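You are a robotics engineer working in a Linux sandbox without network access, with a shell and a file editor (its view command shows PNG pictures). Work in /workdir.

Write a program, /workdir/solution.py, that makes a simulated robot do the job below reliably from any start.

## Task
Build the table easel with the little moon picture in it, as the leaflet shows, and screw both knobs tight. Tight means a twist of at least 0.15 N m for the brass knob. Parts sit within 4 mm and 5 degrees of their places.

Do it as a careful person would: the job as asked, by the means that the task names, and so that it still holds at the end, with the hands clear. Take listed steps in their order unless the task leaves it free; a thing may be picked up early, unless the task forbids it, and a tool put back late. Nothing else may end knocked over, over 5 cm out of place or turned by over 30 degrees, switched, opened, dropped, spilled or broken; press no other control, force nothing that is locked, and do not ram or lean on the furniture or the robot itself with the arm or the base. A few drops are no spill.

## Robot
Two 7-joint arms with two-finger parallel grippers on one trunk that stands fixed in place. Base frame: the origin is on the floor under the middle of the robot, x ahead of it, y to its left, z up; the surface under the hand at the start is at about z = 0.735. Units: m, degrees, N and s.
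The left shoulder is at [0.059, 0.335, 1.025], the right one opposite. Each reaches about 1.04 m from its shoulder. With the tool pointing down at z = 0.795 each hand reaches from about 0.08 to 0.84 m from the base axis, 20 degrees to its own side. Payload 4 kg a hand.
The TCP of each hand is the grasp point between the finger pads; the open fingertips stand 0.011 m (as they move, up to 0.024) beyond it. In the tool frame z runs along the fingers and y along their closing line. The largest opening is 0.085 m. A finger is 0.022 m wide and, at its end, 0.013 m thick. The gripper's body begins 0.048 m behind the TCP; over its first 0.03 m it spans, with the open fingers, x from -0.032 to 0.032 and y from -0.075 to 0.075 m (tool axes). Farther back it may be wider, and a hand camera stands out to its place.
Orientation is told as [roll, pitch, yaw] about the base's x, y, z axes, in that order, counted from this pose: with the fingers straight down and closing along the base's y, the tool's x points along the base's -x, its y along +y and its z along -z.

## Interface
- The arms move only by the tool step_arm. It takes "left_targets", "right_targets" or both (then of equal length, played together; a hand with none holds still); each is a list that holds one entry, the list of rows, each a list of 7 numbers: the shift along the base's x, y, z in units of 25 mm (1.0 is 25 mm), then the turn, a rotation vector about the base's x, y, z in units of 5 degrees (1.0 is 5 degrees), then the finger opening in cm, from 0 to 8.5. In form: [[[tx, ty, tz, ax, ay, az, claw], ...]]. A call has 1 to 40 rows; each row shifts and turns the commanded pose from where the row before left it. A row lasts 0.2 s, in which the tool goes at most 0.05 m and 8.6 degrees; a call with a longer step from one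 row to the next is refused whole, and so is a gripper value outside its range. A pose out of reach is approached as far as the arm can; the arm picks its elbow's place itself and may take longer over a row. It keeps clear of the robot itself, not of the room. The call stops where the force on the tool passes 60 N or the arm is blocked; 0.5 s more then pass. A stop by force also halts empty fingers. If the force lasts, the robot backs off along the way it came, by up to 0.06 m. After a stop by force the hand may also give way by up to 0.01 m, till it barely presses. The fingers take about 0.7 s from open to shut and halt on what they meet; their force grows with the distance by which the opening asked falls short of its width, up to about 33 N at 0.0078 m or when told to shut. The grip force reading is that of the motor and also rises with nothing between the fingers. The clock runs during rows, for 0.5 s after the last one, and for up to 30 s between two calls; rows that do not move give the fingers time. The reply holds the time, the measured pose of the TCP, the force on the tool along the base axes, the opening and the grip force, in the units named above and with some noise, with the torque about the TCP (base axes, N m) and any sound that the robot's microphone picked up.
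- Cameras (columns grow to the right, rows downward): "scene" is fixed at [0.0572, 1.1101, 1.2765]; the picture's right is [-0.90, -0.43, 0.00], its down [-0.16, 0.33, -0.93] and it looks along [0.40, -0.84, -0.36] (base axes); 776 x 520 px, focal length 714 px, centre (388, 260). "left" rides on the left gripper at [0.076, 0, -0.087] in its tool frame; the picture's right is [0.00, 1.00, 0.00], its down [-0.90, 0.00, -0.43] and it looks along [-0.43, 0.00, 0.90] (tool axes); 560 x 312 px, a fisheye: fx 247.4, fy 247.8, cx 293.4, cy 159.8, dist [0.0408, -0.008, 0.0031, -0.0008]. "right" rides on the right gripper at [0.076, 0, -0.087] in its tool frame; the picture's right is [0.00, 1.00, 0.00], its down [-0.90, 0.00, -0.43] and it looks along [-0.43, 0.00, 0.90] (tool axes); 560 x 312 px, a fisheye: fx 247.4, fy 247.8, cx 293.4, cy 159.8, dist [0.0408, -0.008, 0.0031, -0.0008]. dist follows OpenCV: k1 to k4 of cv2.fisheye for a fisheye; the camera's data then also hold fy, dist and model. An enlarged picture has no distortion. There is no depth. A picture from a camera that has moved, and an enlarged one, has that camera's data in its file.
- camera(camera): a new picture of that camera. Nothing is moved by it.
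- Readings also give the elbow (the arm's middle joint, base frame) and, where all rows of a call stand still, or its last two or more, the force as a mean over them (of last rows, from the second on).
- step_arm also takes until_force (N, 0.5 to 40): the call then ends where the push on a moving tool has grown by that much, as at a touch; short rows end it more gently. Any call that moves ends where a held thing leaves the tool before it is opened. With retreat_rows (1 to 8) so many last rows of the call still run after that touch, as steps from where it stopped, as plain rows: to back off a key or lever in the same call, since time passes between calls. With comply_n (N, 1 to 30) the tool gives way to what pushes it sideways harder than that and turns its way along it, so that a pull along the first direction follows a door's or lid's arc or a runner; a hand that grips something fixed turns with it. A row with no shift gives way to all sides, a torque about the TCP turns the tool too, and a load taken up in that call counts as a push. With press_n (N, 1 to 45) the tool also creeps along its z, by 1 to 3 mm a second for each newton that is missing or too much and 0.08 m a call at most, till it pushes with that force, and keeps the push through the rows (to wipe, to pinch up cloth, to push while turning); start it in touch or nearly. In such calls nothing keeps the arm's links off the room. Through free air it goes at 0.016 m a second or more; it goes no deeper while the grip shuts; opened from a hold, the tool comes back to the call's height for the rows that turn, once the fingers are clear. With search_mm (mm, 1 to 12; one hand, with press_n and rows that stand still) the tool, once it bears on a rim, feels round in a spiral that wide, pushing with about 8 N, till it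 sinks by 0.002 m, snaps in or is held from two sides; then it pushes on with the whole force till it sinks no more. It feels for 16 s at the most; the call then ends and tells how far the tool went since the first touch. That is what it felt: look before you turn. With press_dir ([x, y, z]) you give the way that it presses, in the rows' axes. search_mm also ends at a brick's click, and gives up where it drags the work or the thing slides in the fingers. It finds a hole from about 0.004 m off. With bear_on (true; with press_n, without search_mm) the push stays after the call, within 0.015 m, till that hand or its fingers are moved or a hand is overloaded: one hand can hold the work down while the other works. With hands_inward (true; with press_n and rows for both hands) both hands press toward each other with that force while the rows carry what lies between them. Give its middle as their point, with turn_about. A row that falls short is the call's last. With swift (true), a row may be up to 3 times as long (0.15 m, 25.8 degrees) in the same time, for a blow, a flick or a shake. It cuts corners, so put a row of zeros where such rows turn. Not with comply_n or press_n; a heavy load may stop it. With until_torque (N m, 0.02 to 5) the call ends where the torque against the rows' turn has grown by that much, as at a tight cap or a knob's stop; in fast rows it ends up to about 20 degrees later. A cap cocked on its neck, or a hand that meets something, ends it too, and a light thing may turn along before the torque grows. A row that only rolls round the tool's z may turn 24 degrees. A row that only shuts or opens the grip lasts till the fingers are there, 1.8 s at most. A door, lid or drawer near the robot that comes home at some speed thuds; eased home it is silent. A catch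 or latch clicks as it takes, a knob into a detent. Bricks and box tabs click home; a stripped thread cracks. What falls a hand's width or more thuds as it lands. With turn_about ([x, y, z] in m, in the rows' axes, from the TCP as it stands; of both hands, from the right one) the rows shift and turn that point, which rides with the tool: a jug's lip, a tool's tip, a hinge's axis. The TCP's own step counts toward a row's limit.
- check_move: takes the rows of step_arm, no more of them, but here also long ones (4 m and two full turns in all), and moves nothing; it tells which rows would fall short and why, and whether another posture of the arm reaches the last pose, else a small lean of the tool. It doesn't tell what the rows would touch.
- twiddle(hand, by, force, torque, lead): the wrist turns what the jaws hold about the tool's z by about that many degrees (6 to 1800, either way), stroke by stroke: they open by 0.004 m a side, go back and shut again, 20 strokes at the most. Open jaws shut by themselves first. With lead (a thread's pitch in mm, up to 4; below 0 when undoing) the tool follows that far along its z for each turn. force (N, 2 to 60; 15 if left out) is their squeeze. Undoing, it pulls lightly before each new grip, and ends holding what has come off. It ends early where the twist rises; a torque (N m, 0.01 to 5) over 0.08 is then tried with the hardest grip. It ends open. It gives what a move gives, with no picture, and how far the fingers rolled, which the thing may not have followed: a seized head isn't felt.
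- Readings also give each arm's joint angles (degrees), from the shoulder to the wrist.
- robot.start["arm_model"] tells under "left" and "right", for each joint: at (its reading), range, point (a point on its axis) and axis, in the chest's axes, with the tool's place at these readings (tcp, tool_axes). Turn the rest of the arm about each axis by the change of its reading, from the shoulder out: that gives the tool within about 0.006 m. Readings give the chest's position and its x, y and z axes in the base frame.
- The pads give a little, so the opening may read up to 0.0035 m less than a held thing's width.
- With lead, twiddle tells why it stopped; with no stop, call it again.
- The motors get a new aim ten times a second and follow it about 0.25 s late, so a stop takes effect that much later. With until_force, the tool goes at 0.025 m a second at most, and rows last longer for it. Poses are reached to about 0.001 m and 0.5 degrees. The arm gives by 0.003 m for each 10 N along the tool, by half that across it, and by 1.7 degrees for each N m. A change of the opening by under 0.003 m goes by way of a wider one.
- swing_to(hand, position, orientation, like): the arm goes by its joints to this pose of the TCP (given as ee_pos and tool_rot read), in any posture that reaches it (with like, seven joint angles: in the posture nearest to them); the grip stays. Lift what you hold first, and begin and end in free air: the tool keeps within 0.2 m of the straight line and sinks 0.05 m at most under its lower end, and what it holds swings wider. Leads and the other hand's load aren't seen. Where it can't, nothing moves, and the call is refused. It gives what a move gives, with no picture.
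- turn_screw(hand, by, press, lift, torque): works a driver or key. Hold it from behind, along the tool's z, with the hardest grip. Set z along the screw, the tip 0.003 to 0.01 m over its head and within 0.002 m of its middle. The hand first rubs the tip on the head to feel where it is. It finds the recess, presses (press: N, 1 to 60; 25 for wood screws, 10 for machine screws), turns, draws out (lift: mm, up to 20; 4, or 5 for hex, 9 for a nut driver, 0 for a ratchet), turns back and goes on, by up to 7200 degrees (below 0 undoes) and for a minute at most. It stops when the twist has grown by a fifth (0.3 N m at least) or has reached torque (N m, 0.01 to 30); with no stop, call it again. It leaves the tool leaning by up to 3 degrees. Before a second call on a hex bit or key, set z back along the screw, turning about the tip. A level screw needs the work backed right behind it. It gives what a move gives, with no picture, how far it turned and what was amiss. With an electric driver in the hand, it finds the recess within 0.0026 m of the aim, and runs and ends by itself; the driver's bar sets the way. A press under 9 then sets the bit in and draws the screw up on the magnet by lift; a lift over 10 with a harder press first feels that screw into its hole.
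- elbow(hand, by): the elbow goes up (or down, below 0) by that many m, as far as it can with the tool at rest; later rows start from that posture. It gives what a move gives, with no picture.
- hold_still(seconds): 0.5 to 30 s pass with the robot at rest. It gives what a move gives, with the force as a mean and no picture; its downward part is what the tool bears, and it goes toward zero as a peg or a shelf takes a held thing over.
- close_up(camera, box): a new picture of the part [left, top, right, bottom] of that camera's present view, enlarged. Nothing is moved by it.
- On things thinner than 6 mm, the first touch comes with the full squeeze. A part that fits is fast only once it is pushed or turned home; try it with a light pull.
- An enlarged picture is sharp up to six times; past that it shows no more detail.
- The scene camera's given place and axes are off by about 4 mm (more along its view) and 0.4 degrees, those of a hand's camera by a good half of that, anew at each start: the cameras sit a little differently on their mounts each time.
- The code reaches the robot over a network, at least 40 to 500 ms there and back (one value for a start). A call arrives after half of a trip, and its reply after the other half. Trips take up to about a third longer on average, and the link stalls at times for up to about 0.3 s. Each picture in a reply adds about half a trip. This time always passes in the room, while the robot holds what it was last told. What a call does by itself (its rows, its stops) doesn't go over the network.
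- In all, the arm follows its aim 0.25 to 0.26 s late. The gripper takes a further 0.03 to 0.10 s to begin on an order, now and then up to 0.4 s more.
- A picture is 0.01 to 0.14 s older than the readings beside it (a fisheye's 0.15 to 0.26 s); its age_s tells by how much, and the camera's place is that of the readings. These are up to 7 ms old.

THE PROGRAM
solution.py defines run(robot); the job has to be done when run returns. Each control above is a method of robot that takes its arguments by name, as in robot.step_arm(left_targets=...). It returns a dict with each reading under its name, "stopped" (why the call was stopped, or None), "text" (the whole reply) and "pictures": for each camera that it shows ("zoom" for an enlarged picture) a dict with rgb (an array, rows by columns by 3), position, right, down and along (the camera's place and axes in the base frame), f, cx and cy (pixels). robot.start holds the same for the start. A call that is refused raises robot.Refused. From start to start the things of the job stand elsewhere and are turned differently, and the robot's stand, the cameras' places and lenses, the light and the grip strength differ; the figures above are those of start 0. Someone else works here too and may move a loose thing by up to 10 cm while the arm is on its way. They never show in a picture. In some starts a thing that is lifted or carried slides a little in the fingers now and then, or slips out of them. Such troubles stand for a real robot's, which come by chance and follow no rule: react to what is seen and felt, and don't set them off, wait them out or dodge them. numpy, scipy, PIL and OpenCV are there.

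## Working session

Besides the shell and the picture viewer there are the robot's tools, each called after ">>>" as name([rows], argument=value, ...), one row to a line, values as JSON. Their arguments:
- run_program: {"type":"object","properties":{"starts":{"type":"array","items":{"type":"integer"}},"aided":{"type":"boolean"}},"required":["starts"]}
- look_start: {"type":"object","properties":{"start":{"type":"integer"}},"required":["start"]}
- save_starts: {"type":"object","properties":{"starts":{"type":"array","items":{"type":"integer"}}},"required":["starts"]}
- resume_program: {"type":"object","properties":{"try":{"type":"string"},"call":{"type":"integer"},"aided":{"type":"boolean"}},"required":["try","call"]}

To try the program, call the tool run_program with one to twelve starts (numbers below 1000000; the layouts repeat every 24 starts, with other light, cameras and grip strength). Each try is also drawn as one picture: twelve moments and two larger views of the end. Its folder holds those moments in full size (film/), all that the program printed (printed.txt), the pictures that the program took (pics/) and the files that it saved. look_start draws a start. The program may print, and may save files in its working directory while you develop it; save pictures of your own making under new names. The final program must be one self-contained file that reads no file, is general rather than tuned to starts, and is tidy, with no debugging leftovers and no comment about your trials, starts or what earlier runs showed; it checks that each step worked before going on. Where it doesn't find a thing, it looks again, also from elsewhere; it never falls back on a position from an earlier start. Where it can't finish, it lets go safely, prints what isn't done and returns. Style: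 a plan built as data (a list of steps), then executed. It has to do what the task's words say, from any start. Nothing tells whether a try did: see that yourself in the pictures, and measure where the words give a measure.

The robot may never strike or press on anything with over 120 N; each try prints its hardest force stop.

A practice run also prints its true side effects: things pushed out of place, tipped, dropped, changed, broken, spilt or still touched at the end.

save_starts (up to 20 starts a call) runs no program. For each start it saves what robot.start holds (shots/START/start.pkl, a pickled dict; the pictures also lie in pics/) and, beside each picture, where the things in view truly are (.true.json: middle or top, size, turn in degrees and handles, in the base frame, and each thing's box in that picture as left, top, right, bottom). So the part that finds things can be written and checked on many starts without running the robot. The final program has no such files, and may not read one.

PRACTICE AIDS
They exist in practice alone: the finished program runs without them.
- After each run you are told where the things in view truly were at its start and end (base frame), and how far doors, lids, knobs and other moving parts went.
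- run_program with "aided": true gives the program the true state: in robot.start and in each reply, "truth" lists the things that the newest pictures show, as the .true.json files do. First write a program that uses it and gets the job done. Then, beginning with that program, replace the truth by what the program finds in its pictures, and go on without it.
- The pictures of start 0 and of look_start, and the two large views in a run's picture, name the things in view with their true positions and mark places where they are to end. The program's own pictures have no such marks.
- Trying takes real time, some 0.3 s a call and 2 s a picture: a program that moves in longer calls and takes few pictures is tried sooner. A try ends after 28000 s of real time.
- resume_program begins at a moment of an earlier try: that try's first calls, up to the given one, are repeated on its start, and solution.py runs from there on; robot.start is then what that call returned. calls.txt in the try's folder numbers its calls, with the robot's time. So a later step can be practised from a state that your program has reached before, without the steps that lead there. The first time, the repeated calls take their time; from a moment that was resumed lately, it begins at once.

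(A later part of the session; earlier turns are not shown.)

```bash
cd /workdir; cat > /tmp/e.py <<'EOF'
import sys; sys.path.insert(0,'dev'); from sub import sub
sub('src/30_arms.py','''EASY_POSTURE =''','''WIDE_JOINTS = np.array([(-120, 120), (-50, 105), (-120, 120), (4, 141), (-160, 160), (9, 115), (-171, 171)])
EASY_POSTURE =''')
sub('src/30_arms.py','''        self.claw, self.mount, self.park, self.posture, self.stance = OPEN, np.zeros(6), None, EASY_POSTURE, 0.0
''','''        self.claw, self.mount, self.park = OPEN, np.zeros(6), None
        self.posture, self.stance, self.bounds = EASY_POSTURE, 0.0, EASY_JOINTS
''')
sub('src/30_arms.py','def follow(self, joints, path, limits=EASY_JOINTS):','def follow(self, joints, path, limits):')
sub('src/30_arms.py','np.minimum(bends - EASY_JOINTS[3:, 0], EASY_JOINTS[3:, 1] - bends)','np.minimum(bends - self.bounds[3:, 0], self.bounds[3:, 1] - bends)')
sub('src/40_workplace.py','def rehearse(arm, joints, path, moving, obstacles, margin, limits=EASY_JOINTS):','def rehearse(arm, joints, path, moving, obstacles, margin, limits=None):')
sub('src/40_workplace.py','track = arm.follow(joints, path, limits)','track = arm.follow(joints, path, arm.bounds if limits is None else limits)')
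sub('src/40_workplace.py','        arm.stance = 0.0\n','        arm.stance, arm.bounds = 0.0, EASY_JOINTS\n')
sub('src/80_plan.py','''    """The move that `choose` finds; if there is none, one that clears the way for it."""
    move = choose() or choose_clearing(work, subject, choose)
    if not move:
        for arm in work.arms:
            work.lower_elbow(arm)
        move = choose() or choose_clearing(work, subject, choose)
    if not move:
        raise Trouble(f'there is no way to move the {subject.shape.name}')
    return move
''','''    """The move that `choose` finds, or else one that clears the way for it; if need be, in less easy postures."""
    for bounds, elbows_low in ((EASY_JOINTS, False), (WIDE_JOINTS, False), (WIDE_JOINTS, True)):
        for arm in work.arms:
            arm.bounds = bounds
            if elbows_low:
                work.lower_elbow(arm)
        move = choose() or choose_clearing(work, subject, choose)
        if move:
            return move
    raise Trouble(f'there is no way to move the {subject.shape.name}')
''')
EOF
python3 /tmp/e.py; sed -i 's/arm.follow(joints,\[g\])/arm.follow(joints,[g],arm.bounds)/; s/arm.follow(f\[1\],picks\[1:\])/arm.follow(f[1],picks[1:],arm.bounds)/' dev/why.py
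sed -i 's/w.start=start; return w/w.start=start; [setattr(a,"bounds",getattr(a,"bounds",EASY_JOINTS)) for a in w.arms]; return w/' dev/rl.py
cd dev; export OMP_NUM_THREADS=1; python3 kcp.py 028_start29 240; cat > g2.py <<'EOF'
from u4 import *
for r in sys.argv[1:]:
    D=views(r); P=poses(r); out=[]
    for n in sorted(D):
        l=P[n][1]
        if 'pick_up/pick_up/_pic' not in l: continue
        w=state(r,n,D,P); arm=[a for a in w.arms if a.name==D[n]['arm']][0]
        F=[f for f in records(r,'fits') if f['n']==n]
        if not F or not F[0]['ok']: continue
        f=F[0]; part=w.parts[f['k']]; part.pose=f['pose']
        if part.shape not in (MAST,LEDGE,BAR,PICTURE): continue
        v=[mkview(D[n])]; shape=w.whole(part); scr=w.screens(part); sp=(6,6,.05,.02,.02,4) if arm.pose[2,3]>.87 else (1.5,1.5,.05,.02,.02,.7)
        def ev(s): return support(shape,fit(shape,part.pose@frame(s*shape.lengthwise),v,scr,sp,None,MEDIUM),v,scr,.8)
        e0=ev(0); b=max(ev(s/100)[0] for s in range(-9,10) if abs(s)>1)
        out.append('%s%.0f/%.2f/%.0f'%(part.shape.name[0],e0[0],e0[1],e0[0]-b))
    print(r,' '.join(out))
EOF
./kall.sh g2.py 028_start24 028_start29 028_start41 028_start43 028_start51 028_start32
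```

```text
028_start29 m20/0.91/13 m16/0.76/9 m20/0.91/12 m19/0.93/13 m20/0.91/13 m15/0.79/9 l39/0.89/34 l37/0.87/29 p17/0.99/5 p14/0.98/3 t36/0.97/40 t38/0.99/39
028_start24 m13/0.76/7 m18/0.78/10 m21/0.92/12 m20/0.96/12 m20/0.91/13 m22/0.90/13 m14/0.77/8 m19/0.80/9 l43/0.92/38 l44/0.95/37 p39/0.94/29 p15/0.98/4 t36/0.96/29 t32/0.96/24 t35/0.94/38 t32/0.96/24
028_start43 m21/0.93/12 m21/0.82/10 m23/0.98/11 m18/0.93/6
028_start41 m19/0.79/10 m19/0.81/11 m19/0.80/13 m26/0.89/17 m20/0.81/11 m21/0.83/12 m19/0.87/11 m23/0.87/15 m20/0.90/10 m19/0.96/9 l43/0.92/38 l42/0.92/34 p24/0.98/14 p14/0.97/3 p17/0.99/6 p7/0.71/-1 t34/0.93/35 t35/0.95/36 t33/0.93/37 t37/0.97/38
028_start51 m21/0.93/14 m19/0.98/8 m22/0.95/12 m19/0.95/8 l43/0.93/40 l43/0.93/37 l41/0.92/37 l43/0.93/38 p25/0.93/17 p13/0.94/-1 t35/0.94/36 t34/0.93/35
028_start32 m23/0.97/13 m18/0.96/7 m16/0.79/10 m16/0.85/10 m25/0.98/19 m18/0.92/7 m22/0.96/16 m17/0.94/6 l41/0.91/34 l39/0.89/34 p37/0.96/23 p15/0.97/4 t35/0.95/38 t37/0.98/39Traceback (most recent call last):
  File "/workdir/dev/kcp.py", line 15, in <module>
    if __name__=='__main__': go_on(from_cp(sys.argv[1],int(sys.argv[2])))
                             ~~~~~^^^^^^^^^^^^^^^^^^^^^^^^^^^^^^^^^^^^^^^
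  File "/workdir/dev/kcp.py", line 12, in go_on
    try: st.action(w,*st.arguments)
         ~~~~~~~~~^^^^^^^^^^^^^^^^^
  File "/tmp/all.py", line 2169, in mount
    Insertion(work, move).carry_out()
    ~~~~~~~~~~~~~~~~~~~~~~~~~~~~~~~^^
  File "/tmp/all.py", line 2033, in carry_out
    self.line_up()
    ~~~~~~~~~~~~^^
  File "/tmp/all.py", line 1936, in line_up
    self.measure([work.picture(arm, [part]), watched], ON_TABLE)
    ~~~~~~~~~~~~^^^^^^^^^^^^^^^^^^^^^^^^^^^^^^^^^^^^^^^^^^^^^^^^
  File "/tmp/all.py", line 1947, in measure
    if not self.base.lost and self.measure_grip(views):
                              ~~~~~~~~~~~~~~~~~^^^^^^^
  File "/tmp/all.py", line 1963, in measure_grip
    part.local = part.local @ shift(overhang(part.pose, views[0]))
                                    ~~~~~~~~^^^^^^^^^^^^^^^^^^^^^
  File "/tmp/all.py", line 529, in overhang
    light = view.sample(view.project(lines)).mean((0, 2))
            ^^^^^^^^^^^
AttributeError: 'DV' object has no attribute 'sample'
```

```bash
cd /workdir/dev; export OMP_NUM_THREADS=1; sed -i "s/^G\['support'\]=.*/&\nG['overhang']=lambda *a:0/" kin.py; python3 kcp.py 028_start29 240; cat > kst.py <<'EOF'
"""stress: kst.py SEED  -> layout SEED%20, one part moved (SEED<1000) or fallen over (SEED>=1000) just before its step"""
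from kin import *
def test(seed):
    s=seed%20; dice=np.random.default_rng(seed)
    r=Fake(pickle.load(open(f'/workdir/shots/{s}/start.pkl','rb'))); w=r.work=Workplace(r); w.note=[]; t0=time.time()
    setup(w,layout(s)); tries=Counter()
    shape=[MAST,LEDGE,PICTURE,BAR,KNOB,BASE][dice.integers(6)] if seed<1000 else [LEDGE,BAR,KNOB,KNOB][dice.integers(4)]
    done=False; what=''
    while (st:=first(st for st in PLAN if not st.done(w))) and tries[st.words]<6:
        if not done and (st.arguments==(shape,) or (shape is BASE and st.arguments==(MAST,))):
            done=True; c=[p for p in w.all(shape) if p.place is None]; p=c[dice.integers(len(c))]; p=p.carrier or p
            for _ in range(300):
                k=dice.integers(1,len(shape.rests)) if seed>=1000 else 0
                if k and shape is not KNOB and k>3: continue
                d=dice.uniform(.03,.1) if not k else dice.uniform(0,.06); a=dice.uniform(0,360); c=p.middle*(1,1,0)+apply(spin(Z,a),d*X)
                st0=p.shape.laid(p.pose)[1] if not k else on_table(0,0,dice.uniform(0,360))@shape.rests[k][1]
                pose=frame(c)@spin(Z,dice.uniform(-30,30))@frame(-apply(st0,p.shape.middle)*(1,1,0))@st0
                b=w.load(p).at(pose)
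                if b.gap(w.solids(p)+w.room.at(shift(z=-.02)))>.003 and b.corners()[...,0].min()>w.edge: p.pose=pose; what='%s k%d (%d,%d)'%(p.shape.name,k,*p.middle[:2]*1e3); break
        tries[st.words]+=1
        try: st.action(w,*st.arguments)
        except Trouble as e: w.note.append('[%s]'%e)
    print(seed,what,'FAIL' if st else 'ok',' '.join(n for n in w.note if '*' in n or '[' in n or 'LOW' in n)[:200],'cpu%d'%(time.time()-t0),flush=True); return w
if __name__=='__main__':
    for s in sys.argv[1:]: test(int(s))
EOF
sed -i 's/timeout 150/timeout ${TMO:-150}/' kall.sh; TMO=200 timeout 570 ./kall.sh kst.py $(seq 1000 1019)
```

```text
ok hol:L49/50*(-93,6,0) pic:L0/10 bar:R0/10 kno:L0/10 kno:L0/10 hol:L21/21*(93,-6,0) cpu28
1001 knob k2 (377,197) ok hol:R29/29*(-40,-43,0) kno:L35/54*(-3,-45,93) kno:L34/54*(83,108,93) hol:R29/29*(40,43,0) cpu18
1000 ledge k2 (548,-64) FAIL mas:L0/0*(-5,-43,45) led:R29/59*(-60,19,93) led:R59/59*(20,19,0) led:R59/59*(-20,-20,0) led:R59/59*(20,20,0) led:R59/59*(-20,-20,0) led:R59/59*(20,20,0) cpu32
1002 knob k2 (610,379) ok bas:L10/10*(-2,-37,59) mas:L0/0*(-38,30,0) LOW-52 hol:L50/50*(-186,27,0) kno:L35/55*(12,-127,158) kno:L28/62*(63,108,90) LOW-50 hol:L50/50*(186,-27,0) cpu22
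1003 top bar k1 (489,-318) ok bar:R29/59*(-35,-73,93) cpu12
1004 knob k1 (636,196) ok hol:R50/50*(-51,32,0) kno:L35/54*(-114,-84,90) hol:R50/50*(51,-32,0) cpu11
1005 top bar k1 (641,-86) ok bas:L10/10*(23,0,175) mas:L0/0*(-34,-4,0) hol:L30/30*(-91,47,15) bar:R30/59*(-30,-111,104) bar:R32/57*(27,50,89) hol:L30/30*(91,-47,15) cpu24
1006 knob k1 (728,401) ok bas:L22/22*(12,9,179) led:R14/14*(-6,-30,44) hol:L29/29*(-122,11,0) kno:L35/54*(-60,-130,93) kno:L35/35*(-88,3,0) hol:L29/29*(122,-11,0) cpu17
1007 ledge k1 (535,-178) ok bas:L10/10*(31,-5,178) led:R31/60*(-31,-71,96) led:R74/14*(121,34,89) cpu14
1009 knob k2 (691,305) ok bas:L10/10*(-20,12,19) mas:L0/0*(-24,10,0) kno:L0/0*(-19,100,0) hol:L29/29*(-120,-41,14) kno:L35/55*(-68,-54,179) kno:L28/62*(63,108,90) hol:L29/29*(120,41,14) cpu35
1008 top bar k1 (525,-201) ok bas:R10/10*(15,2,162) mas:L0/0*(12,-66,45) bar:R0/0*(-29,1,0) bar:L58/32*(-73,-44,158) bar:R32/58*(123,-107,120) cpu82
1011 top bar k3 (541,-278) ok bar:R29/59*(119,-29,104) cpu13
1010 knob k2 (677,239) ok bas:L10/10*(4,1,169) mas:L0/0*(7,-34,0) kno:L0/0*(-11,0,45) kno:L35/55*(-20,-31,180) kno:L0/0*(-20,20,0) kno:R28/62*(-39,11,120) cpu58
1012 knob k1 (483,-20) ok bas:L10/10*(-2,-12,176) mas:L0/0*(15,-53,45) kno:L35/54*(34,138,104) kno:R19/19*(-20,20,0) kno:L19/19*(-29,19,0) cpu17
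1014 knob k1 (806,141) FAIL LOW-50 hol:L29/29*(-26,-43,0) LOW-50 [there is no way to move the knob] LOW-49 [there is no way to move the knob] LOW-49 [there is no way to move the knob] LOW-49 [there is no way to move the knob] LO cpu18
1013 ledge k3 (512,-295) ok bas:R10/10*(14,-1,177) led:R30/60*(-24,65,93) led:R31/57*(36,-166,119) LOW-49 hol:L29/29*(-31,28,0) LOW-49 hol:L29/29*(31,-28,0) cpu38
1016 knob k2 (562,230) ok bas:L10/10*(8,-14,96) hol:R50/50*(-41,17,0) kno:L35/55*(19,21,90) kno:L35/55*(44,127,93) hol:L21/21*(41,-17,0) cpu14
1015 knob k1 (842,167) ok bas:L10/10*(0,-8,180) led:R0/0*(8,-27,0) LOW-49 hol:L30/30*(-32,164,0) LOW-50 kno:L54/54*(-108,122,90) kno:L0/0*(-20,-20,0) kno:L35/54*(1,8,90) LOW-51 hol:L30/30*(32,-164,0) cpu36
1017 knob k2 (483,247) ok hol:R50/50*(-38,1,0) bar:R0/0*(4,5,45) kno:L35/55*(-41,-55,93) kno:L35/55*(84,87,90) hol:R50/50*(38,-1,0) cpu19
1018 knob k1 (647,339) ok kno:L0/0*(-5,5,45) kno:L35/54*(-3,-128,93) cpu16
1019 top bar k2 (598,-313) FAIL bas:R10/10*(16,8,169) bar:R29/59*(-25,39,93) bar:R59/59*(19,-20,0) bar:R45/45*(5,9,45) bar:R45/45*(-19,-19,0) bar:R60/60*(-20,-20,0) bar:R60/60*(-20,-20,0) cpu105
```

```bash
cd /workdir; ./build.sh dev "MOST_TRIES=6"; cp -r src dev/src_v4b; cd dev; (TMO=250 nohup ./kall.sh kst.py $(seq 0 59) > /tmp/kst.txt 2>&1 &)
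```

```text
(no output)
```

>>> run_program(starts=[48,49,50,52,53,54,55,56,59,63,65,67], aided=true)

```text
start 48: the program ran to its end; ended at 1013 s after 516 calls; force stops 0; side effects: none; picture: runs/029_start48/film.png
truly, at the start (base frame, m): easel base middle [0.554, 0.065, 0.761], turned -17.0 degrees; easel mast middle [0.609, 0.2, 0.742], turned -87.0 degrees; easel mast middle [0.676, 0.264, 0.742], turned -100.0 degrees; easel ledge middle [0.561, -0.076, 0.744], turned -7.0 degrees; easel top bar middle [0.532, -0.215, 0.744], turned -92.0 degrees; little moon picture middle [0.824, 0.212, 0.798], turned -93.0 degrees; brass knob middle [0.505, 0.297, 0.744], turned -135.0 degrees; brass knob middle [0.568, 0.418, 0.744], turned 105.0 degrees; sealed gold glitter bottle middle [0.53, 0.51, 0.793], turned -90.0 degrees; sealed silver metallic bottle middle [0.62, 0.52, 0.786], turned -90.0 degrees; sealed base coat jar middle [0.54, 0.59, 0.772], turned -90.0 degrees; leaflet middle [0.777, -0.1, 0.868], turned -90.0 degrees; caddy handle middle [0.62, 0.59, 0.791], turned 90.0 degrees; wide chip brush middle [0.697, 0.551, 0.751], turned 0.0 degrees
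truly, at the end (base frame, m): easel base middle [0.552, 0.068, 0.761], turned -20.0 degrees; easel mast middle [0.597, 0.045, 0.839], turned 160.0 degrees; easel mast middle [0.503, 0.079, 0.839], turned 159.0 degrees; easel ledge middle [0.545, 0.048, 0.794], turned -20.0 degrees; easel top bar middle [0.552, 0.068, 0.909], turned -20.0 degrees; little moon picture middle [0.546, 0.05, 0.853], turned -20.0 degrees; brass knob middle [0.602, 0.06, 0.926], turned -28.0 degrees; brass knob middle [0.509, 0.094, 0.926], turned -143.0 degrees; sealed gold glitter bottle middle [0.53, 0.51, 0.793], turned -90.0 degrees; sealed silver metallic bottle middle [0.62, 0.52, 0.786], turned -90.0 degrees; caddy handle middle [0.62, 0.59, 0.791], turned 90.0 degrees; sealed base coat jar middle [0.54, 0.59, 0.772], turned -90.0 degrees; round mirror bezel middle [0.37, -0.535, 0.742], turned 90.0 degrees; wide chip brush middle [0.697, 0.551, 0.751], turned 0.0 degrees; leaflet middle [0.777, -0.1, 0.868], turned -90.0 degrees; long gold ray middle [0.455, -0.629, 0.742], turned 3.0 degrees
truly, parts that move: left window handle turns from 0 (shut) to 90 (open) degrees: 0 at the start, 0 to 0 on the way, 0 at the end
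find the table
find the parts
put in the first mast
put in the second mast
slide the ledge down the masts
stand the picture on the ledge
stand the picture on the ledge
put the top bar on the studs
put the first knob on its stud
screw the first knob tight
put the second knob on its stud
screw the second knob tight
put the picture holder back

start 49: the program ran to its end; ended at 2465 s after 1632 calls; force stops 0; side effects: none; picture: runs/029_start49/film.png
truly, at the start (base frame, m): easel base middle [0.403, -0.025, 0.761], turned 71.0 degrees; easel mast middle [0.443, 0.102, 0.742], turned -92.0 degrees; easel mast middle [0.471, 0.151, 0.742], turned -92.0 degrees; easel ledge middle [0.424, -0.192, 0.744], turned -19.0 degrees; easel top bar middle [0.409, -0.34, 0.744], turned -32.0 degrees; little moon picture middle [0.657, 0.185, 0.798], turned -102.0 degrees; brass knob middle [0.51, 0.314, 0.744], turned 116.0 degrees; brass knob middle [0.37, 0.207, 0.744], turned 175.0 degrees; leaflet middle [0.627, -0.2, 0.868], turned -90.0 degrees; sealed gold glitter bottle middle [0.38, 0.41, 0.793], turned -90.0 degrees; sealed silver metallic bottle middle [0.47, 0.42, 0.786], turned -90.0 degrees; picture holder middle [0.657, 0.185, 0.75], turned -102.0 degrees; caddy handle middle [0.47, 0.49, 0.791], turned 90.0 degrees; wide chip brush middle [0.547, 0.451, 0.751], turned 0.0 degrees; sealed base coat jar middle [0.39, 0.49, 0.772], turned -90.0 degrees
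truly, at the end (base frame, m): easel base middle [0.382, 0.013, 0.761], turned 38.0 degrees; easel mast middle [0.346, -0.023, 0.839], turned 128.0 degrees; easel mast middle [0.425, 0.039, 0.839], turned 127.0 degrees; easel ledge middle [0.395, -0.004, 0.794], turned 38.0 degrees; easel top bar middle [0.382, 0.013, 0.909], turned 38.0 degrees; little moon picture middle [0.393, -0.002, 0.853], turned 38.0 degrees; brass knob middle [0.337, -0.01, 0.926], turned 151.0 degrees; brass knob middle [0.415, 0.052, 0.926], turned -151.0 degrees; sealed gold glitter bottle middle [0.38, 0.41, 0.793], turned -90.0 degrees; sealed silver metallic bottle middle [0.47, 0.42, 0.786], turned -90.0 degrees; caddy handle middle [0.47, 0.49, 0.791], turned 90.0 degrees; sealed base coat jar middle [0.39, 0.49, 0.772], turned -90.0 degrees; wide chip brush middle [0.547, 0.451, 0.751], turned 0.0 degrees; leaflet middle [0.627, -0.2, 0.868], turned -90.0 degrees; narrow chip brush middle [0.615, 0.451, 0.751], turned 0.0 degrees; brush rest middle [0.595, 0.462, 0.743], turned -90.0 degrees
find the table
find the parts
put in the first mast
put in the second mast
slide the ledge down the masts
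stand the picture on the ledge
stand the picture on the ledge
put the top bar on the studs
  the top bar slipped out of the fingers
put the top bar on the studs
put the first knob on its stud
screw the first knob tight
put the second knob on its stud
put the second knob on its stud
screw the second knob tight
  the knob does not sit down on the bar
screw the second knob tight
  the knob does not sit down on the bar
screw the second knob tight
put the picture holder back

start 50: the program ran to its end; ended at 587 s after 295 calls; force stops 0; side effects: easel ledge was dropped, not set down; picture: runs/029_start50/film.png
truly, at the start (base frame, m): easel base middle [0.658, 0.024, 0.761], turned 150.0 degrees; easel mast middle [0.756, 0.15, 0.742], turned -87.0 degrees; easel mast middle [0.746, 0.195, 0.742], turned -84.0 degrees; easel ledge middle [0.661, -0.121, 0.744], turned -3.0 degrees; easel top bar middle [0.68, -0.27, 0.744], turned 157.0 degrees; little moon picture middle [0.913, 0.173, 0.798], turned -96.0 degrees; brass knob middle [0.645, 0.351, 0.744], turned -135.0 degrees; brass knob middle [0.616, 0.277, 0.744], turned -123.0 degrees; sealed gold glitter bottle middle [0.63, 0.46, 0.793], turned -90.0 degrees; sealed base coat jar middle [0.64, 0.54, 0.772], turned -90.0 degrees; sealed silver metallic bottle middle [0.72, 0.47, 0.786], turned -90.0 degrees; caddy handle middle [0.72, 0.54, 0.791], turned 90.0 degrees
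truly, at the end (base frame, m): easel base middle [0.646, 0.039, 0.761], turned 90.0 degrees; easel mast middle [0.652, 0.089, 0.839], turned -90.0 degrees; easel mast middle [0.651, -0.011, 0.839], turned 180.0 degrees; easel ledge middle [0.723, -0.008, 0.747], turned 77.0 degrees; easel top bar middle [0.68, -0.27, 0.744], turned 157.0 degrees; little moon picture middle [0.913, 0.173, 0.798], turned -96.0 degrees; brass knob middle [0.645, 0.351, 0.744], turned -135.0 degrees; brass knob middle [0.616, 0.277, 0.744], turned -123.0 degrees; sealed gold glitter bottle middle [0.63, 0.46, 0.793], turned -90.0 degrees; sealed silver metallic bottle middle [0.72, 0.47, 0.786], turned -90.0 degrees; caddy handle middle [0.72, 0.54, 0.791], turned 90.0 degrees; sealed base coat jar middle [0.64, 0.54, 0.772], turned -90.0 degrees; wide chip brush middle [0.797, 0.501, 0.751], turned 0.0 degrees; leaflet middle [0.878, -0.15, 0.868], turned -90.0 degrees; round mirror bezel middle [0.47, -0.585, 0.742], turned 90.0 degrees; narrow chip brush middle [0.865, 0.501, 0.751], turned 0.0 degrees
find the table
find the parts
set the base within reach
put in the first mast
put in the second mast
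  the fingers did not close on the mast as they should
put in the second mast
put in the second mast
slide the ledge down the masts
  the ledge slipped out of the fingers
slide the ledge down the masts
slide the ledge down the masts
  the ledge slipped out of the fingers
slide the ledge down the masts
  there is no way to move the ledge
slide the ledge down the masts
  there is no way to move the ledge
slide the ledge down the masts
  there is no way to move the ledge
not done: slide the ledge down the masts; stand the picture on the ledge; put the top bar on the studs; put the first knob on its stud; screw the first knob tight; put the second knob on its stud; screw the second knob tight

start 52: the program ran to its end; ended at 1082 s after 438 calls; force stops 0; side effects: none; picture: runs/029_start52/film.png
truly, at the start (base frame, m): easel base middle [0.582, -0.068, 0.761], turned -1.0 degrees; easel mast middle [0.591, 0.037, 0.742], turned -82.0 degrees; easel mast middle [0.58, 0.089, 0.742], turned -93.0 degrees; easel ledge middle [0.559, -0.188, 0.744], turned -6.0 degrees; easel top bar middle [0.573, -0.422, 0.744], turned 37.0 degrees; little moon picture middle [0.758, 0.088, 0.798], turned -102.0 degrees; brass knob middle [0.643, 0.191, 0.744], turned -143.0 degrees; brass knob middle [0.744, 0.228, 0.744], turned -174.0 degrees; sealed gold glitter bottle middle [0.53, 0.36, 0.793], turned -90.0 degrees; leaflet middle [0.777, -0.25, 0.868], turned -90.0 degrees; sealed silver metallic bottle middle [0.62, 0.37, 0.786], turned -90.0 degrees; picture holder middle [0.758, 0.088, 0.75], turned -102.0 degrees; sealed base coat jar middle [0.54, 0.44, 0.772], turned -90.0 degrees; caddy handle middle [0.62, 0.44, 0.791], turned 90.0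 degrees
truly, at the end (base frame, m): easel base middle [0.584, -0.086, 0.761], turned -6.0 degrees; easel mast middle [0.533, -0.087, 0.839], turned -98.0 degrees; easel mast middle [0.633, -0.096, 0.839], turned 174.0 degrees; easel ledge middle [0.582, -0.107, 0.795], turned -6.0 degrees; easel top bar middle [0.584, -0.086, 0.909], turned -5.0 degrees; little moon picture middle [0.582, -0.105, 0.853], turned -5.0 degrees; brass knob middle [0.535, -0.072, 0.926], turned -45.0 degrees; brass knob middle [0.744, 0.228, 0.744], turned -174.0 degrees; sealed gold glitter bottle middle [0.53, 0.36, 0.793], turned -90.0 degrees; caddy handle middle [0.62, 0.44, 0.791], turned 90.0 degrees; sealed silver metallic bottle middle [0.62, 0.37, 0.786], turned -90.0 degrees; sealed base coat jar middle [0.54, 0.44, 0.772], turned -90.0 degrees; wide chip brush middle [0.697, 0.401, 0.751], turned 0.0 degrees; leaflet middle [0.777, -0.25, 0.868], turned -90.0 degrees; brush rest middle [0.745, 0.412, 0.743], turned -90.0 degrees; narrow chip brush middle [0.765, 0.401, 0.751], turned 0.0 degrees
find the table
find the parts
put in the first mast
put in the second mast
slide the ledge down the masts
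stand the picture on the ledge
stand the picture on the ledge
put the top bar on the studs
put the first knob on its stud
screw the first knob tight
put the second knob on its stud
  there is no way to move the knob
put the second knob on its stud
  there is no way to move the knob
put the second knob on its stud
  there is no way to move the knob
put the second knob on its stud
  there is no way to move the knob
put the second knob on its stud
  there is no way to move the knob
put the second knob on its stud
  there is no way to move the knob
not done: put the second knob on its stud; screw the second knob tight; put the picture holder back

start 53: the program ran to its end; ended at 1032 s after 338 calls; force stops 0; side effects: easel ledge on the floor; easel ledge was dropped, not set down; picture: runs/029_start53/film.png
truly, at the start (base frame, m): easel base middle [0.625, 0.119, 0.761], turned -94.0 degrees; easel mast middle [0.662, 0.245, 0.742], turned -85.0 degrees; easel mast middle [0.641, 0.301, 0.742], turned -96.0 degrees; easel ledge middle [0.582, -0.066, 0.744], turned -90.0 degrees; easel top bar middle [0.654, -0.141, 0.744], turned -99.0 degrees; little moon picture middle [0.828, 0.334, 0.798], turned -65.0 degrees; brass knob middle [0.514, 0.167, 0.744], turned 64.0 degrees; brass knob middle [0.568, 0.359, 0.744], turned 80.0 degrees; sealed gold glitter bottle middle [0.58, 0.56, 0.793], turned -90.0 degrees; sealed silver metallic bottle middle [0.67, 0.57, 0.786], turned -90.0 degrees
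truly, at the end (base frame, m): easel base middle [0.618, 0.117, 0.761], turned 90.0 degrees; easel mast middle [0.623, 0.167, 0.839], turned -180.0 degrees; easel mast middle [0.623, 0.067, 0.839], turned -180.0 degrees; easel ledge middle [0.199, 0.328, 0.006], turned -64.0 degrees; easel top bar middle [0.654, -0.141, 0.744], turned -99.0 degrees; little moon picture middle [0.828, 0.334, 0.798], turned -65.0 degrees; brass knob middle [0.514, 0.167, 0.744], turned 64.0 degrees; brass knob middle [0.568, 0.359, 0.744], turned 80.0 degrees; sealed gold glitter bottle middle [0.58, 0.56, 0.793], turned -90.0 degrees; round mirror bezel middle [0.42, -0.485, 0.742], turned 90.0 degrees; sealed silver metallic bottle middle [0.67, 0.57, 0.786], turned -90.0 degrees; long gold ray middle [0.505, -0.579, 0.742], turned 3.0 degrees; caddy handle middle [0.67, 0.64, 0.791], turned 90.0 degrees; picture holder middle [0.828, 0.334, 0.75], turned -65.0 degrees; sealed base coat jar middle [0.59, 0.64, 0.772], turned -90.0 degrees; long gold ray middle [0.505, -0.632, 0.742], turned -2.0 degrees
find the table
find the parts
set the base within reach
put in the first mast
put in the second mast
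  the mast slipped out of the fingers
put in the second mast
slide the ledge down the masts
  the ledge slipped out of the fingers
slide the ledge down the masts
  the ledge is not in sight
slide the ledge down the masts
  the ledge is not in sight
slide the ledge down the masts
  the ledge is not in sight
slide the ledge down the masts
  the left arm did not get through
slide the ledge down the masts
  the ledge is not in sight
not done: slide the ledge down the masts; stand the picture on the ledge; put the top bar on the studs; put the first knob on its stud; screw the first knob tight; put the second knob on its stud; screw the second knob tight

start 54: the program ran to its end; ended at 1248 s after 613 calls; force stops 0; side effects: none; picture: runs/029_start54/film.png
truly, at the start (base frame, m): easel base middle [0.667, 0.03, 0.761], turned -91.0 degrees; easel mast middle [0.666, 0.168, 0.742], turned -78.0 degrees; easel mast middle [0.694, 0.252, 0.742], turned -72.0 degrees; easel ledge middle [0.668, -0.107, 0.744], turned -179.0 degrees; easel top bar middle [0.648, -0.216, 0.744], turned 131.0 degrees; little moon picture middle [0.869, 0.268, 0.798], turned -64.0 degrees; brass knob middle [0.727, 0.384, 0.744], turned -94.0 degrees; brass knob middle [0.815, 0.156, 0.744], turned 129.0 degrees; sealed gold glitter bottle middle [0.63, 0.51, 0.793], turned -90.0 degrees; sealed silver metallic bottle middle [0.72, 0.52, 0.786], turned -90.0 degrees; sealed base coat jar middle [0.64, 0.59, 0.772], turned -90.0 degrees
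truly, at the end (base frame, m): easel base middle [0.646, 0.041, 0.761], turned 87.0 degrees; easel mast middle [0.649, -0.009, 0.839], turned 176.0 degrees; easel mast middle [0.655, 0.09, 0.839], turned -94.0 degrees; easel ledge middle [0.668, 0.04, 0.794], turned 87.0 degrees; easel top bar middle [0.646, 0.041, 0.909], turned 87.0 degrees; little moon picture middle [0.665, 0.04, 0.853], turned 87.0 degrees; brass knob middle [0.633, -0.008, 0.926], turned -1.0 degrees; brass knob middle [0.639, 0.091, 0.926], turned -179.0 degrees; sealed gold glitter bottle middle [0.63, 0.51, 0.793], turned -90.0 degrees; sealed silver metallic bottle middle [0.72, 0.52, 0.786], turned -90.0 degrees; caddy handle middle [0.72, 0.59, 0.791], turned 90.0 degrees; sealed base coat jar middle [0.64, 0.59, 0.772], turned -90.0 degrees; round mirror bezel middle [0.47, -0.535, 0.742], turned 90.0 degrees; wide chip brush middle [0.797, 0.551, 0.751], turned 0.0 degrees; picture holder middle [0.866, 0.266, 0.75], turned -65.0 degrees; leaflet middle [0.877, -0.1, 0.868], turned -90.0 degrees
find the table
find the parts
set the base within reach
put in the first mast
put in the second mast
slide the ledge down the masts
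slide the ledge down the masts
  the ledge slipped out of the fingers
slide the ledge down the masts
stand the picture on the ledge
stand the picture on the ledge
put the top bar on the studs
put the first knob on its stud
screw the first knob tight
put the second knob on its stud
put the second knob on its stud
screw the second knob tight
put the picture holder back

start 55: the program ran to its end; ended at 1011 s after 528 calls; force stops 0; side effects: none; picture: runs/029_start55/film.png
truly, at the start (base frame, m): easel base middle [0.548, 0.005, 0.761], turned -92.0 degrees; easel mast middle [0.592, 0.149, 0.742], turned -86.0 degrees; easel mast middle [0.563, 0.186, 0.742], turned -91.0 degrees; easel ledge middle [0.566, -0.14, 0.744], turned 8.0 degrees; easel top bar middle [0.587, -0.325, 0.744], turned 135.0 degrees; little moon picture middle [0.745, 0.211, 0.798], turned -92.0 degrees; brass knob middle [0.502, 0.321, 0.744], turned -169.0 degrees; brass knob middle [0.757, 0.36, 0.744], turned 17.0 degrees; sealed gold glitter bottle middle [0.53, 0.46, 0.793], turned -90.0 degrees; sealed silver metallic bottle middle [0.62, 0.47, 0.786], turned -90.0 degrees; caddy handle middle [0.62, 0.54, 0.791], turned 90.0 degrees; sealed base coat jar middle [0.54, 0.54, 0.772], turned -90.0 degrees; picture holder middle [0.745, 0.211, 0.75], turned -92.0 degrees; leaflet middle [0.777, -0.15, 0.868], turned -90.0 degrees; wide chip brush middle [0.697, 0.501, 0.751], turned 0.0 degrees
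truly, at the end (base frame, m): easel base middle [0.547, 0.003, 0.761], turned 85.0 degrees; easel mast middle [0.557, 0.052, 0.839], turned 173.0 degrees; easel mast middle [0.548, -0.047, 0.839], turned 173.0 degrees; easel ledge middle [0.568, 0.001, 0.794], turned 85.0 degrees; easel top bar middle [0.547, 0.003, 0.909], turned 85.0 degrees; little moon picture middle [0.565, 0.001, 0.853], turned 85.0 degrees; brass knob middle [0.532, -0.045, 0.926], turned -89.0 degrees; brass knob middle [0.542, 0.053, 0.926], turned 174.0 degrees; sealed gold glitter bottle middle [0.53, 0.46, 0.793], turned -90.0 degrees; sealed silver metallic bottle middle [0.62, 0.47, 0.786], turned -90.0 degrees; caddy handle middle [0.62, 0.54, 0.791], turned 90.0 degrees; sealed base coat jar middle [0.54, 0.54, 0.772], turned -90.0 degrees; wide chip brush middle [0.697, 0.501, 0.751], turned 0.0 degrees; leaflet middle [0.777, -0.15, 0.868], turned -90.0 degrees; picture holder middle [0.745, 0.211, 0.75], turned -92.0 degrees; round mirror bezel middle [0.37, -0.585, 0.742], turned 90.0 degrees
find the table
find the parts
set the base within reach
put in the first mast
put in the second mast
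slide the ledge down the masts
  the fingers did not close on the ledge as they should
slide the ledge down the masts
stand the picture on the ledge
put the top bar on the studs
put the first knob on its stud
screw the first knob tight
put the second knob on its stud
put the second knob on its stud
screw the second knob tight

start 56: the program ran to its end; ended at 1127 s after 549 calls; force stops 0; side effects: none; picture: runs/029_start56/film.png
truly, at the start (base frame, m): easel base middle [0.513, -0.047, 0.761], turned -108.0 degrees; easel mast middle [0.544, 0.107, 0.742], turned -91.0 degrees; easel mast middle [0.565, 0.185, 0.742], turned -103.0 degrees; easel ledge middle [0.499, -0.354, 0.744], turned -14.0 degrees; easel top bar middle [0.516, -0.249, 0.744], turned -171.0 degrees; little moon picture middle [0.727, 0.223, 0.798], turned -118.0 degrees; brass knob middle [0.463, 0.31, 0.744], turned 77.0 degrees; brass knob middle [0.671, 0.106, 0.744], turned -19.0 degrees; leaflet middle [0.729, -0.179, 0.868], turned -89.0 degrees; sealed gold glitter bottle middle [0.48, 0.41, 0.793], turned -90.0 degrees; sealed silver metallic bottle middle [0.57, 0.42, 0.786], turned -90.0 degrees; caddy handle middle [0.57, 0.49, 0.791], turned 90.0 degrees; sealed base coat jar middle [0.49, 0.49, 0.772], turned -90.0 degrees; picture holder middle [0.727, 0.223, 0.75], turned -118.0 degrees
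truly, at the end (base frame, m): easel base middle [0.493, -0.041, 0.761], turned 90.0 degrees; easel mast middle [0.499, -0.091, 0.839], turned -93.0 degrees; easel mast middle [0.499, 0.008, 0.839], turned -92.0 degrees; easel ledge middle [0.514, -0.042, 0.795], turned 90.0 degrees; easel top bar middle [0.493, -0.041, 0.909], turned 90.0 degrees; little moon picture middle [0.511, -0.042, 0.853], turned 90.0 degrees; brass knob middle [0.483, 0.008, 0.926], turned 165.0 degrees; brass knob middle [0.483, -0.091, 0.926], turned -1.0 degrees; sealed gold glitter bottle middle [0.48, 0.41, 0.793], turned -90.0 degrees; sealed silver metallic bottle middle [0.57, 0.42, 0.786], turned -90.0 degrees; caddy handle middle [0.57, 0.49, 0.791], turned 90.0 degrees; sealed base coat jar middle [0.49, 0.49, 0.772], turned -90.0 degrees; wide chip brush middle [0.647, 0.451, 0.751], turned 0.0 degrees; leaflet middle [0.729, -0.179, 0.868], turned -89.0 degrees; narrow chip brush middle [0.715, 0.451, 0.751], turned 0.0 degrees; brush rest middle [0.695, 0.462, 0.743], turned -90.0 degrees
find the table
find the parts
set the base within reach
put in the first mast
put in the second mast
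put in the second mast
slide the ledge down the masts
stand the picture on the ledge
put the top bar on the studs
put the first knob on its stud
  the knob slipped out of the fingers
put the first knob on its stud
screw the first knob tight
put the second knob on its stud
  the knob is no longer where it was
put the second knob on its stud
screw the second knob tight

start 59: the program ran to its end; ended at 1118 s after 604 calls; force stops 0; side effects: none; picture: runs/029_start59/film.png
truly, at the start (base frame, m): easel base middle [0.549, -0.004, 0.761], turned 88.0 degrees; easel mast middle [0.573, 0.15, 0.742], turned -87.0 degrees; easel mast middle [0.603, 0.188, 0.742], turned -92.0 degrees; easel ledge middle [0.578, -0.129, 0.744], turned -4.0 degrees; easel top bar middle [0.517, -0.276, 0.744], turned -86.0 degrees; little moon picture middle [0.748, 0.28, 0.798], turned -69.0 degrees; brass knob middle [0.647, 0.237, 0.744], turned 35.0 degrees; brass knob middle [0.668, 0.096, 0.744], turned -11.0 degrees; sealed gold glitter bottle middle [0.53, 0.46, 0.793], turned -90.0 degrees; leaflet middle [0.777, -0.15, 0.868], turned -90.0 degrees; sealed silver metallic bottle middle [0.62, 0.47, 0.786], turned -90.0 degrees; picture holder middle [0.748, 0.28, 0.75], turned -69.0 degrees; sealed base coat jar middle [0.54, 0.54, 0.772], turned -90.0 degrees; caddy handle middle [0.62, 0.54, 0.791], turned 90.0 degrees; wide chip brush middle [0.697, 0.501, 0.751], turned 0.0 degrees
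truly, at the end (base frame, m): easel base middle [0.556, 0.006, 0.761], turned 70.0 degrees; easel mast middle [0.544, -0.043, 0.839], turned 160.0 degrees; easel mast middle [0.578, 0.051, 0.839], turned 159.0 degrees; easel ledge middle [0.576, -0.001, 0.794], turned 70.0 degrees; easel top bar middle [0.556, 0.007, 0.909], turned 70.0 degrees; little moon picture middle [0.572, -0.004, 0.853], turned 70.0 degrees; brass knob middle [0.529, -0.037, 0.926], turned 111.0 degrees; brass knob middle [0.563, 0.057, 0.926], turned 81.0 degrees; sealed gold glitter bottle middle [0.53, 0.46, 0.793], turned -90.0 degrees; sealed silver metallic bottle middle [0.62, 0.47, 0.786], turned -90.0 degrees; caddy handle middle [0.62, 0.54, 0.791], turned 90.0 degrees; sealed base coat jar middle [0.54, 0.54, 0.772], turned -90.0 degrees; wide chip brush middle [0.697, 0.501, 0.751], turned 0.0 degrees; leaflet middle [0.777, -0.15, 0.868], turned -90.0 degrees; picture holder middle [0.748, 0.28, 0.75], turned -69.0 degrees; round mirror bezel middle [0.37, -0.585, 0.742], turned 90.0 degrees
find the table
find the parts
put in the first mast
put in the second mast
slide the ledge down the masts
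  the fingers did not close on the ledge as they should
slide the ledge down the masts
stand the picture on the ledge
put the top bar on the studs
put the first knob on its stud
screw the first knob tight
put the second knob on its stud
  the base is not plain to see
put the second knob on its stud
  there is no room to grip the knob
put the second knob on its stud
  the knob slipped out of the fingers
put the second knob on its stud
screw the second knob tight

start 63: the program ran to its end; ended at 966 s after 547 calls; force stops 0; side effects: none; picture: runs/029_start63/film.png
truly, at the start (base frame, m): easel base middle [0.579, 0.029, 0.761], turned -90.0 degrees; easel mast middle [0.59, 0.146, 0.742], turned -92.0 degrees; easel mast middle [0.561, 0.193, 0.742], turned -92.0 degrees; easel ledge middle [0.558, -0.133, 0.744], turned 173.0 degrees; easel top bar middle [0.571, -0.327, 0.744], turned -110.0 degrees; little moon picture middle [0.739, 0.195, 0.798], turned -89.0 degrees; brass knob middle [0.81, 0.146, 0.744], turned 154.0 degrees; brass knob middle [0.576, 0.24, 0.744], turned 104.0 degrees; leaflet middle [0.772, -0.163, 0.868], turned -88.0 degrees; picture holder middle [0.739, 0.195, 0.75], turned -89.0 degrees; sealed gold glitter bottle middle [0.53, 0.46, 0.793], turned -90.0 degrees; sealed silver metallic bottle middle [0.62, 0.47, 0.786], turned -90.0 degrees; caddy handle middle [0.62, 0.54, 0.791], turned 90.0 degrees; sealed base coat jar middle [0.54, 0.54, 0.772], turned -90.0 degrees; wide chip brush middle [0.697, 0.501, 0.751], turned 0.0 degrees
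truly, at the end (base frame, m): easel base middle [0.545, 0.023, 0.761], turned 87.0 degrees; easel mast middle [0.554, 0.072, 0.839], turned -95.0 degrees; easel mast middle [0.548, -0.027, 0.839], turned 175.0 degrees; easel ledge middle [0.567, 0.021, 0.795], turned 87.0 degrees; easel top bar middle [0.546, 0.023, 0.909], turned 86.0 degrees; little moon picture middle [0.564, 0.023, 0.853], turned 87.0 degrees; brass knob middle [0.539, 0.073, 0.926], turned -108.0 degrees; brass knob middle [0.533, -0.026, 0.926], turned -179.0 degrees; sealed gold glitter bottle middle [0.53, 0.46, 0.793], turned -90.0 degrees; sealed silver metallic bottle middle [0.62, 0.47, 0.786], turned -90.0 degrees; caddy handle middle [0.62, 0.54, 0.791], turned 90.0 degrees; sealed base coat jar middle [0.54, 0.54, 0.772], turned -90.0 degrees; wide chip brush middle [0.697, 0.501, 0.751], turned 0.0 degrees; leaflet middle [0.772, -0.163, 0.868], turned -88.0 degrees; picture holder middle [0.739, 0.195, 0.75], turned -89.0 degrees; round mirror bezel middle [0.37, -0.585, 0.742], turned 90.0 degrees
find the table
find the parts
set the base within reach
put in the first mast
put in the second mast
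slide the ledge down the masts
slide the ledge down the masts
stand the picture on the ledge
put the top bar on the studs
put the first knob on its stud
screw the first knob tight
put the second knob on its stud
put the second knob on its stud
screw the second knob tight

start 65: the program ran to its end; ended at 706 s after 339 calls; force stops 0; side effects: none; picture: runs/029_start65/film.png
truly, at the start (base frame, m): easel base middle [0.458, -0.047, 0.761], turned -166.0 degrees; easel mast middle [0.489, 0.071, 0.742], turned -86.0 degrees; easel mast middle [0.538, 0.143, 0.742], turned -92.0 degrees; easel ledge middle [0.465, -0.188, 0.744], turned -3.0 degrees; easel top bar middle [0.457, -0.349, 0.744], turned 0.0 degrees; little moon picture middle [0.705, 0.119, 0.798], turned -100.0 degrees; brass knob middle [0.457, 0.217, 0.744], turned 110.0 degrees; brass knob middle [0.52, 0.241, 0.744], turned 132.0 degrees; leaflet middle [0.677, -0.2, 0.868], turned -90.0 degrees; sealed gold glitter bottle middle [0.43, 0.41, 0.793], turned -90.0 degrees; sealed silver metallic bottle middle [0.52, 0.42, 0.786], turned -90.0 degrees; caddy handle middle [0.52, 0.49, 0.791], turned 90.0 degrees; wide chip brush middle [0.597, 0.451, 0.751], turned 0.0 degrees; sealed base coat jar middle [0.44, 0.49, 0.772], turned -90.0 degrees; picture holder middle [0.705, 0.119, 0.75], turned -100.0 degrees; narrow chip brush middle [0.665, 0.451, 0.751], turned 0.0 degrees
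truly, at the end (base frame, m): easel base middle [0.457, -0.05, 0.761], turned -166.0 degrees; easel mast middle [0.505, -0.032, 0.839], turned -76.0 degrees; easel mast middle [0.408, -0.057, 0.839], turned -76.0 degrees; easel ledge middle [0.452, -0.029, 0.794], turned -166.0 degrees; easel top bar middle [0.474, -0.117, 0.75], turned 160.0 degrees; little moon picture middle [0.453, -0.032, 0.853], turned -166.0 degrees; brass knob middle [0.457, 0.217, 0.744], turned 110.0 degrees; brass knob middle [0.52, 0.241, 0.744], turned 132.0 degrees; sealed gold glitter bottle middle [0.43, 0.41, 0.793], turned -90.0 degrees; sealed silver metallic bottle middle [0.52, 0.42, 0.786], turned -90.0 degrees; caddy handle middle [0.52, 0.49, 0.791], turned 90.0 degrees; sealed base coat jar middle [0.44, 0.49, 0.772], turned -90.0 degrees; wide chip brush middle [0.597, 0.451, 0.751], turned 0.0 degrees; leaflet middle [0.677, -0.2, 0.868], turned -90.0 degrees; narrow chip brush middle [0.665, 0.451, 0.751], turned 0.0 degrees; brush rest middle [0.645, 0.461, 0.743], turned -90.0 degrees
find the table
find the parts
put in the first mast
  the mast slipped out of the fingers
put in the first mast
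put in the second mast
slide the ledge down the masts
  the ledge slipped out of the fingers
slide the ledge down the masts
stand the picture on the ledge
stand the picture on the ledge
put the top bar on the studs
put the top bar on the studs
  the top bar slipped out of the fingers
put the top bar on the studs
  there is no way to move the top bar
put the top bar on the studs
  there is no way to move the top bar
put the top bar on the studs
  there is no way to move the top bar
put the top bar on the studs
  there is no way to move the top bar
not done: put the top bar on the studs; put the first knob on its stud; screw the first knob tight; put the second knob on its stud; screw the second knob tight; put the picture holder back

start 67: the program ran to its end; ended at 1065 s after 493 calls; force stops 0; side effects: none; picture: runs/029_start67/film.png
truly, at the start (base frame, m): easel base middle [0.612, -0.065, 0.761], turned -79.0 degrees; easel mast middle [0.627, 0.078, 0.742], turned -71.0 degrees; easel mast middle [0.614, 0.139, 0.742], turned -91.0 degrees; easel ledge middle [0.63, -0.193, 0.744], turned 0.0 degrees; easel top bar middle [0.622, -0.319, 0.744], turned -43.0 degrees; little moon picture middle [0.734, 0.268, 0.798], turned -117.0 degrees; brass knob middle [0.631, 0.248, 0.744], turned 94.0 degrees; brass knob middle [0.633, 0.192, 0.744], turned -117.0 degrees; leaflet middle [0.827, -0.2, 0.868], turned -90.0 degrees; sealed gold glitter bottle middle [0.58, 0.41, 0.793], turned -90.0 degrees
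truly, at the end (base frame, m): easel base middle [0.597, -0.061, 0.761], turned 88.0 degrees; easel mast middle [0.605, -0.011, 0.839], turned -93.0 degrees; easel mast middle [0.602, -0.111, 0.839], turned 176.0 degrees; easel ledge middle [0.619, -0.061, 0.794], turned 88.0 degrees; easel top bar middle [0.598, -0.061, 0.909], turned 88.0 degrees; little moon picture middle [0.616, -0.062, 0.853], turned 88.0 degrees; brass knob middle [0.586, -0.11, 0.926], turned 174.0 degrees; brass knob middle [0.589, -0.011, 0.926], turned -19.0 degrees; sealed gold glitter bottle middle [0.58, 0.41, 0.793], turned -90.0 degrees; sealed silver metallic bottle middle [0.67, 0.42, 0.786], turned -90.0 degrees; caddy handle middle [0.67, 0.49, 0.791], turned 90.0 degrees; sealed base coat jar middle [0.59, 0.49, 0.772], turned -90.0 degrees; picture holder middle [0.734, 0.268, 0.75], turned -117.0 degrees; wide chip brush middle [0.747, 0.451, 0.751], turned 0.0 degrees; leaflet middle [0.827, -0.2, 0.868], turned -90.0 degrees; narrow chip brush middle [0.815, 0.451, 0.751], turned 0.0 degrees
find the table
find the parts
set the base within reach
put in the first mast
put in the second mast
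slide the ledge down the masts
stand the picture on the ledge
put the top bar on the studs
put the first knob on its stud
screw the first knob tight
put the second knob on its stud
screw the second knob tight
```

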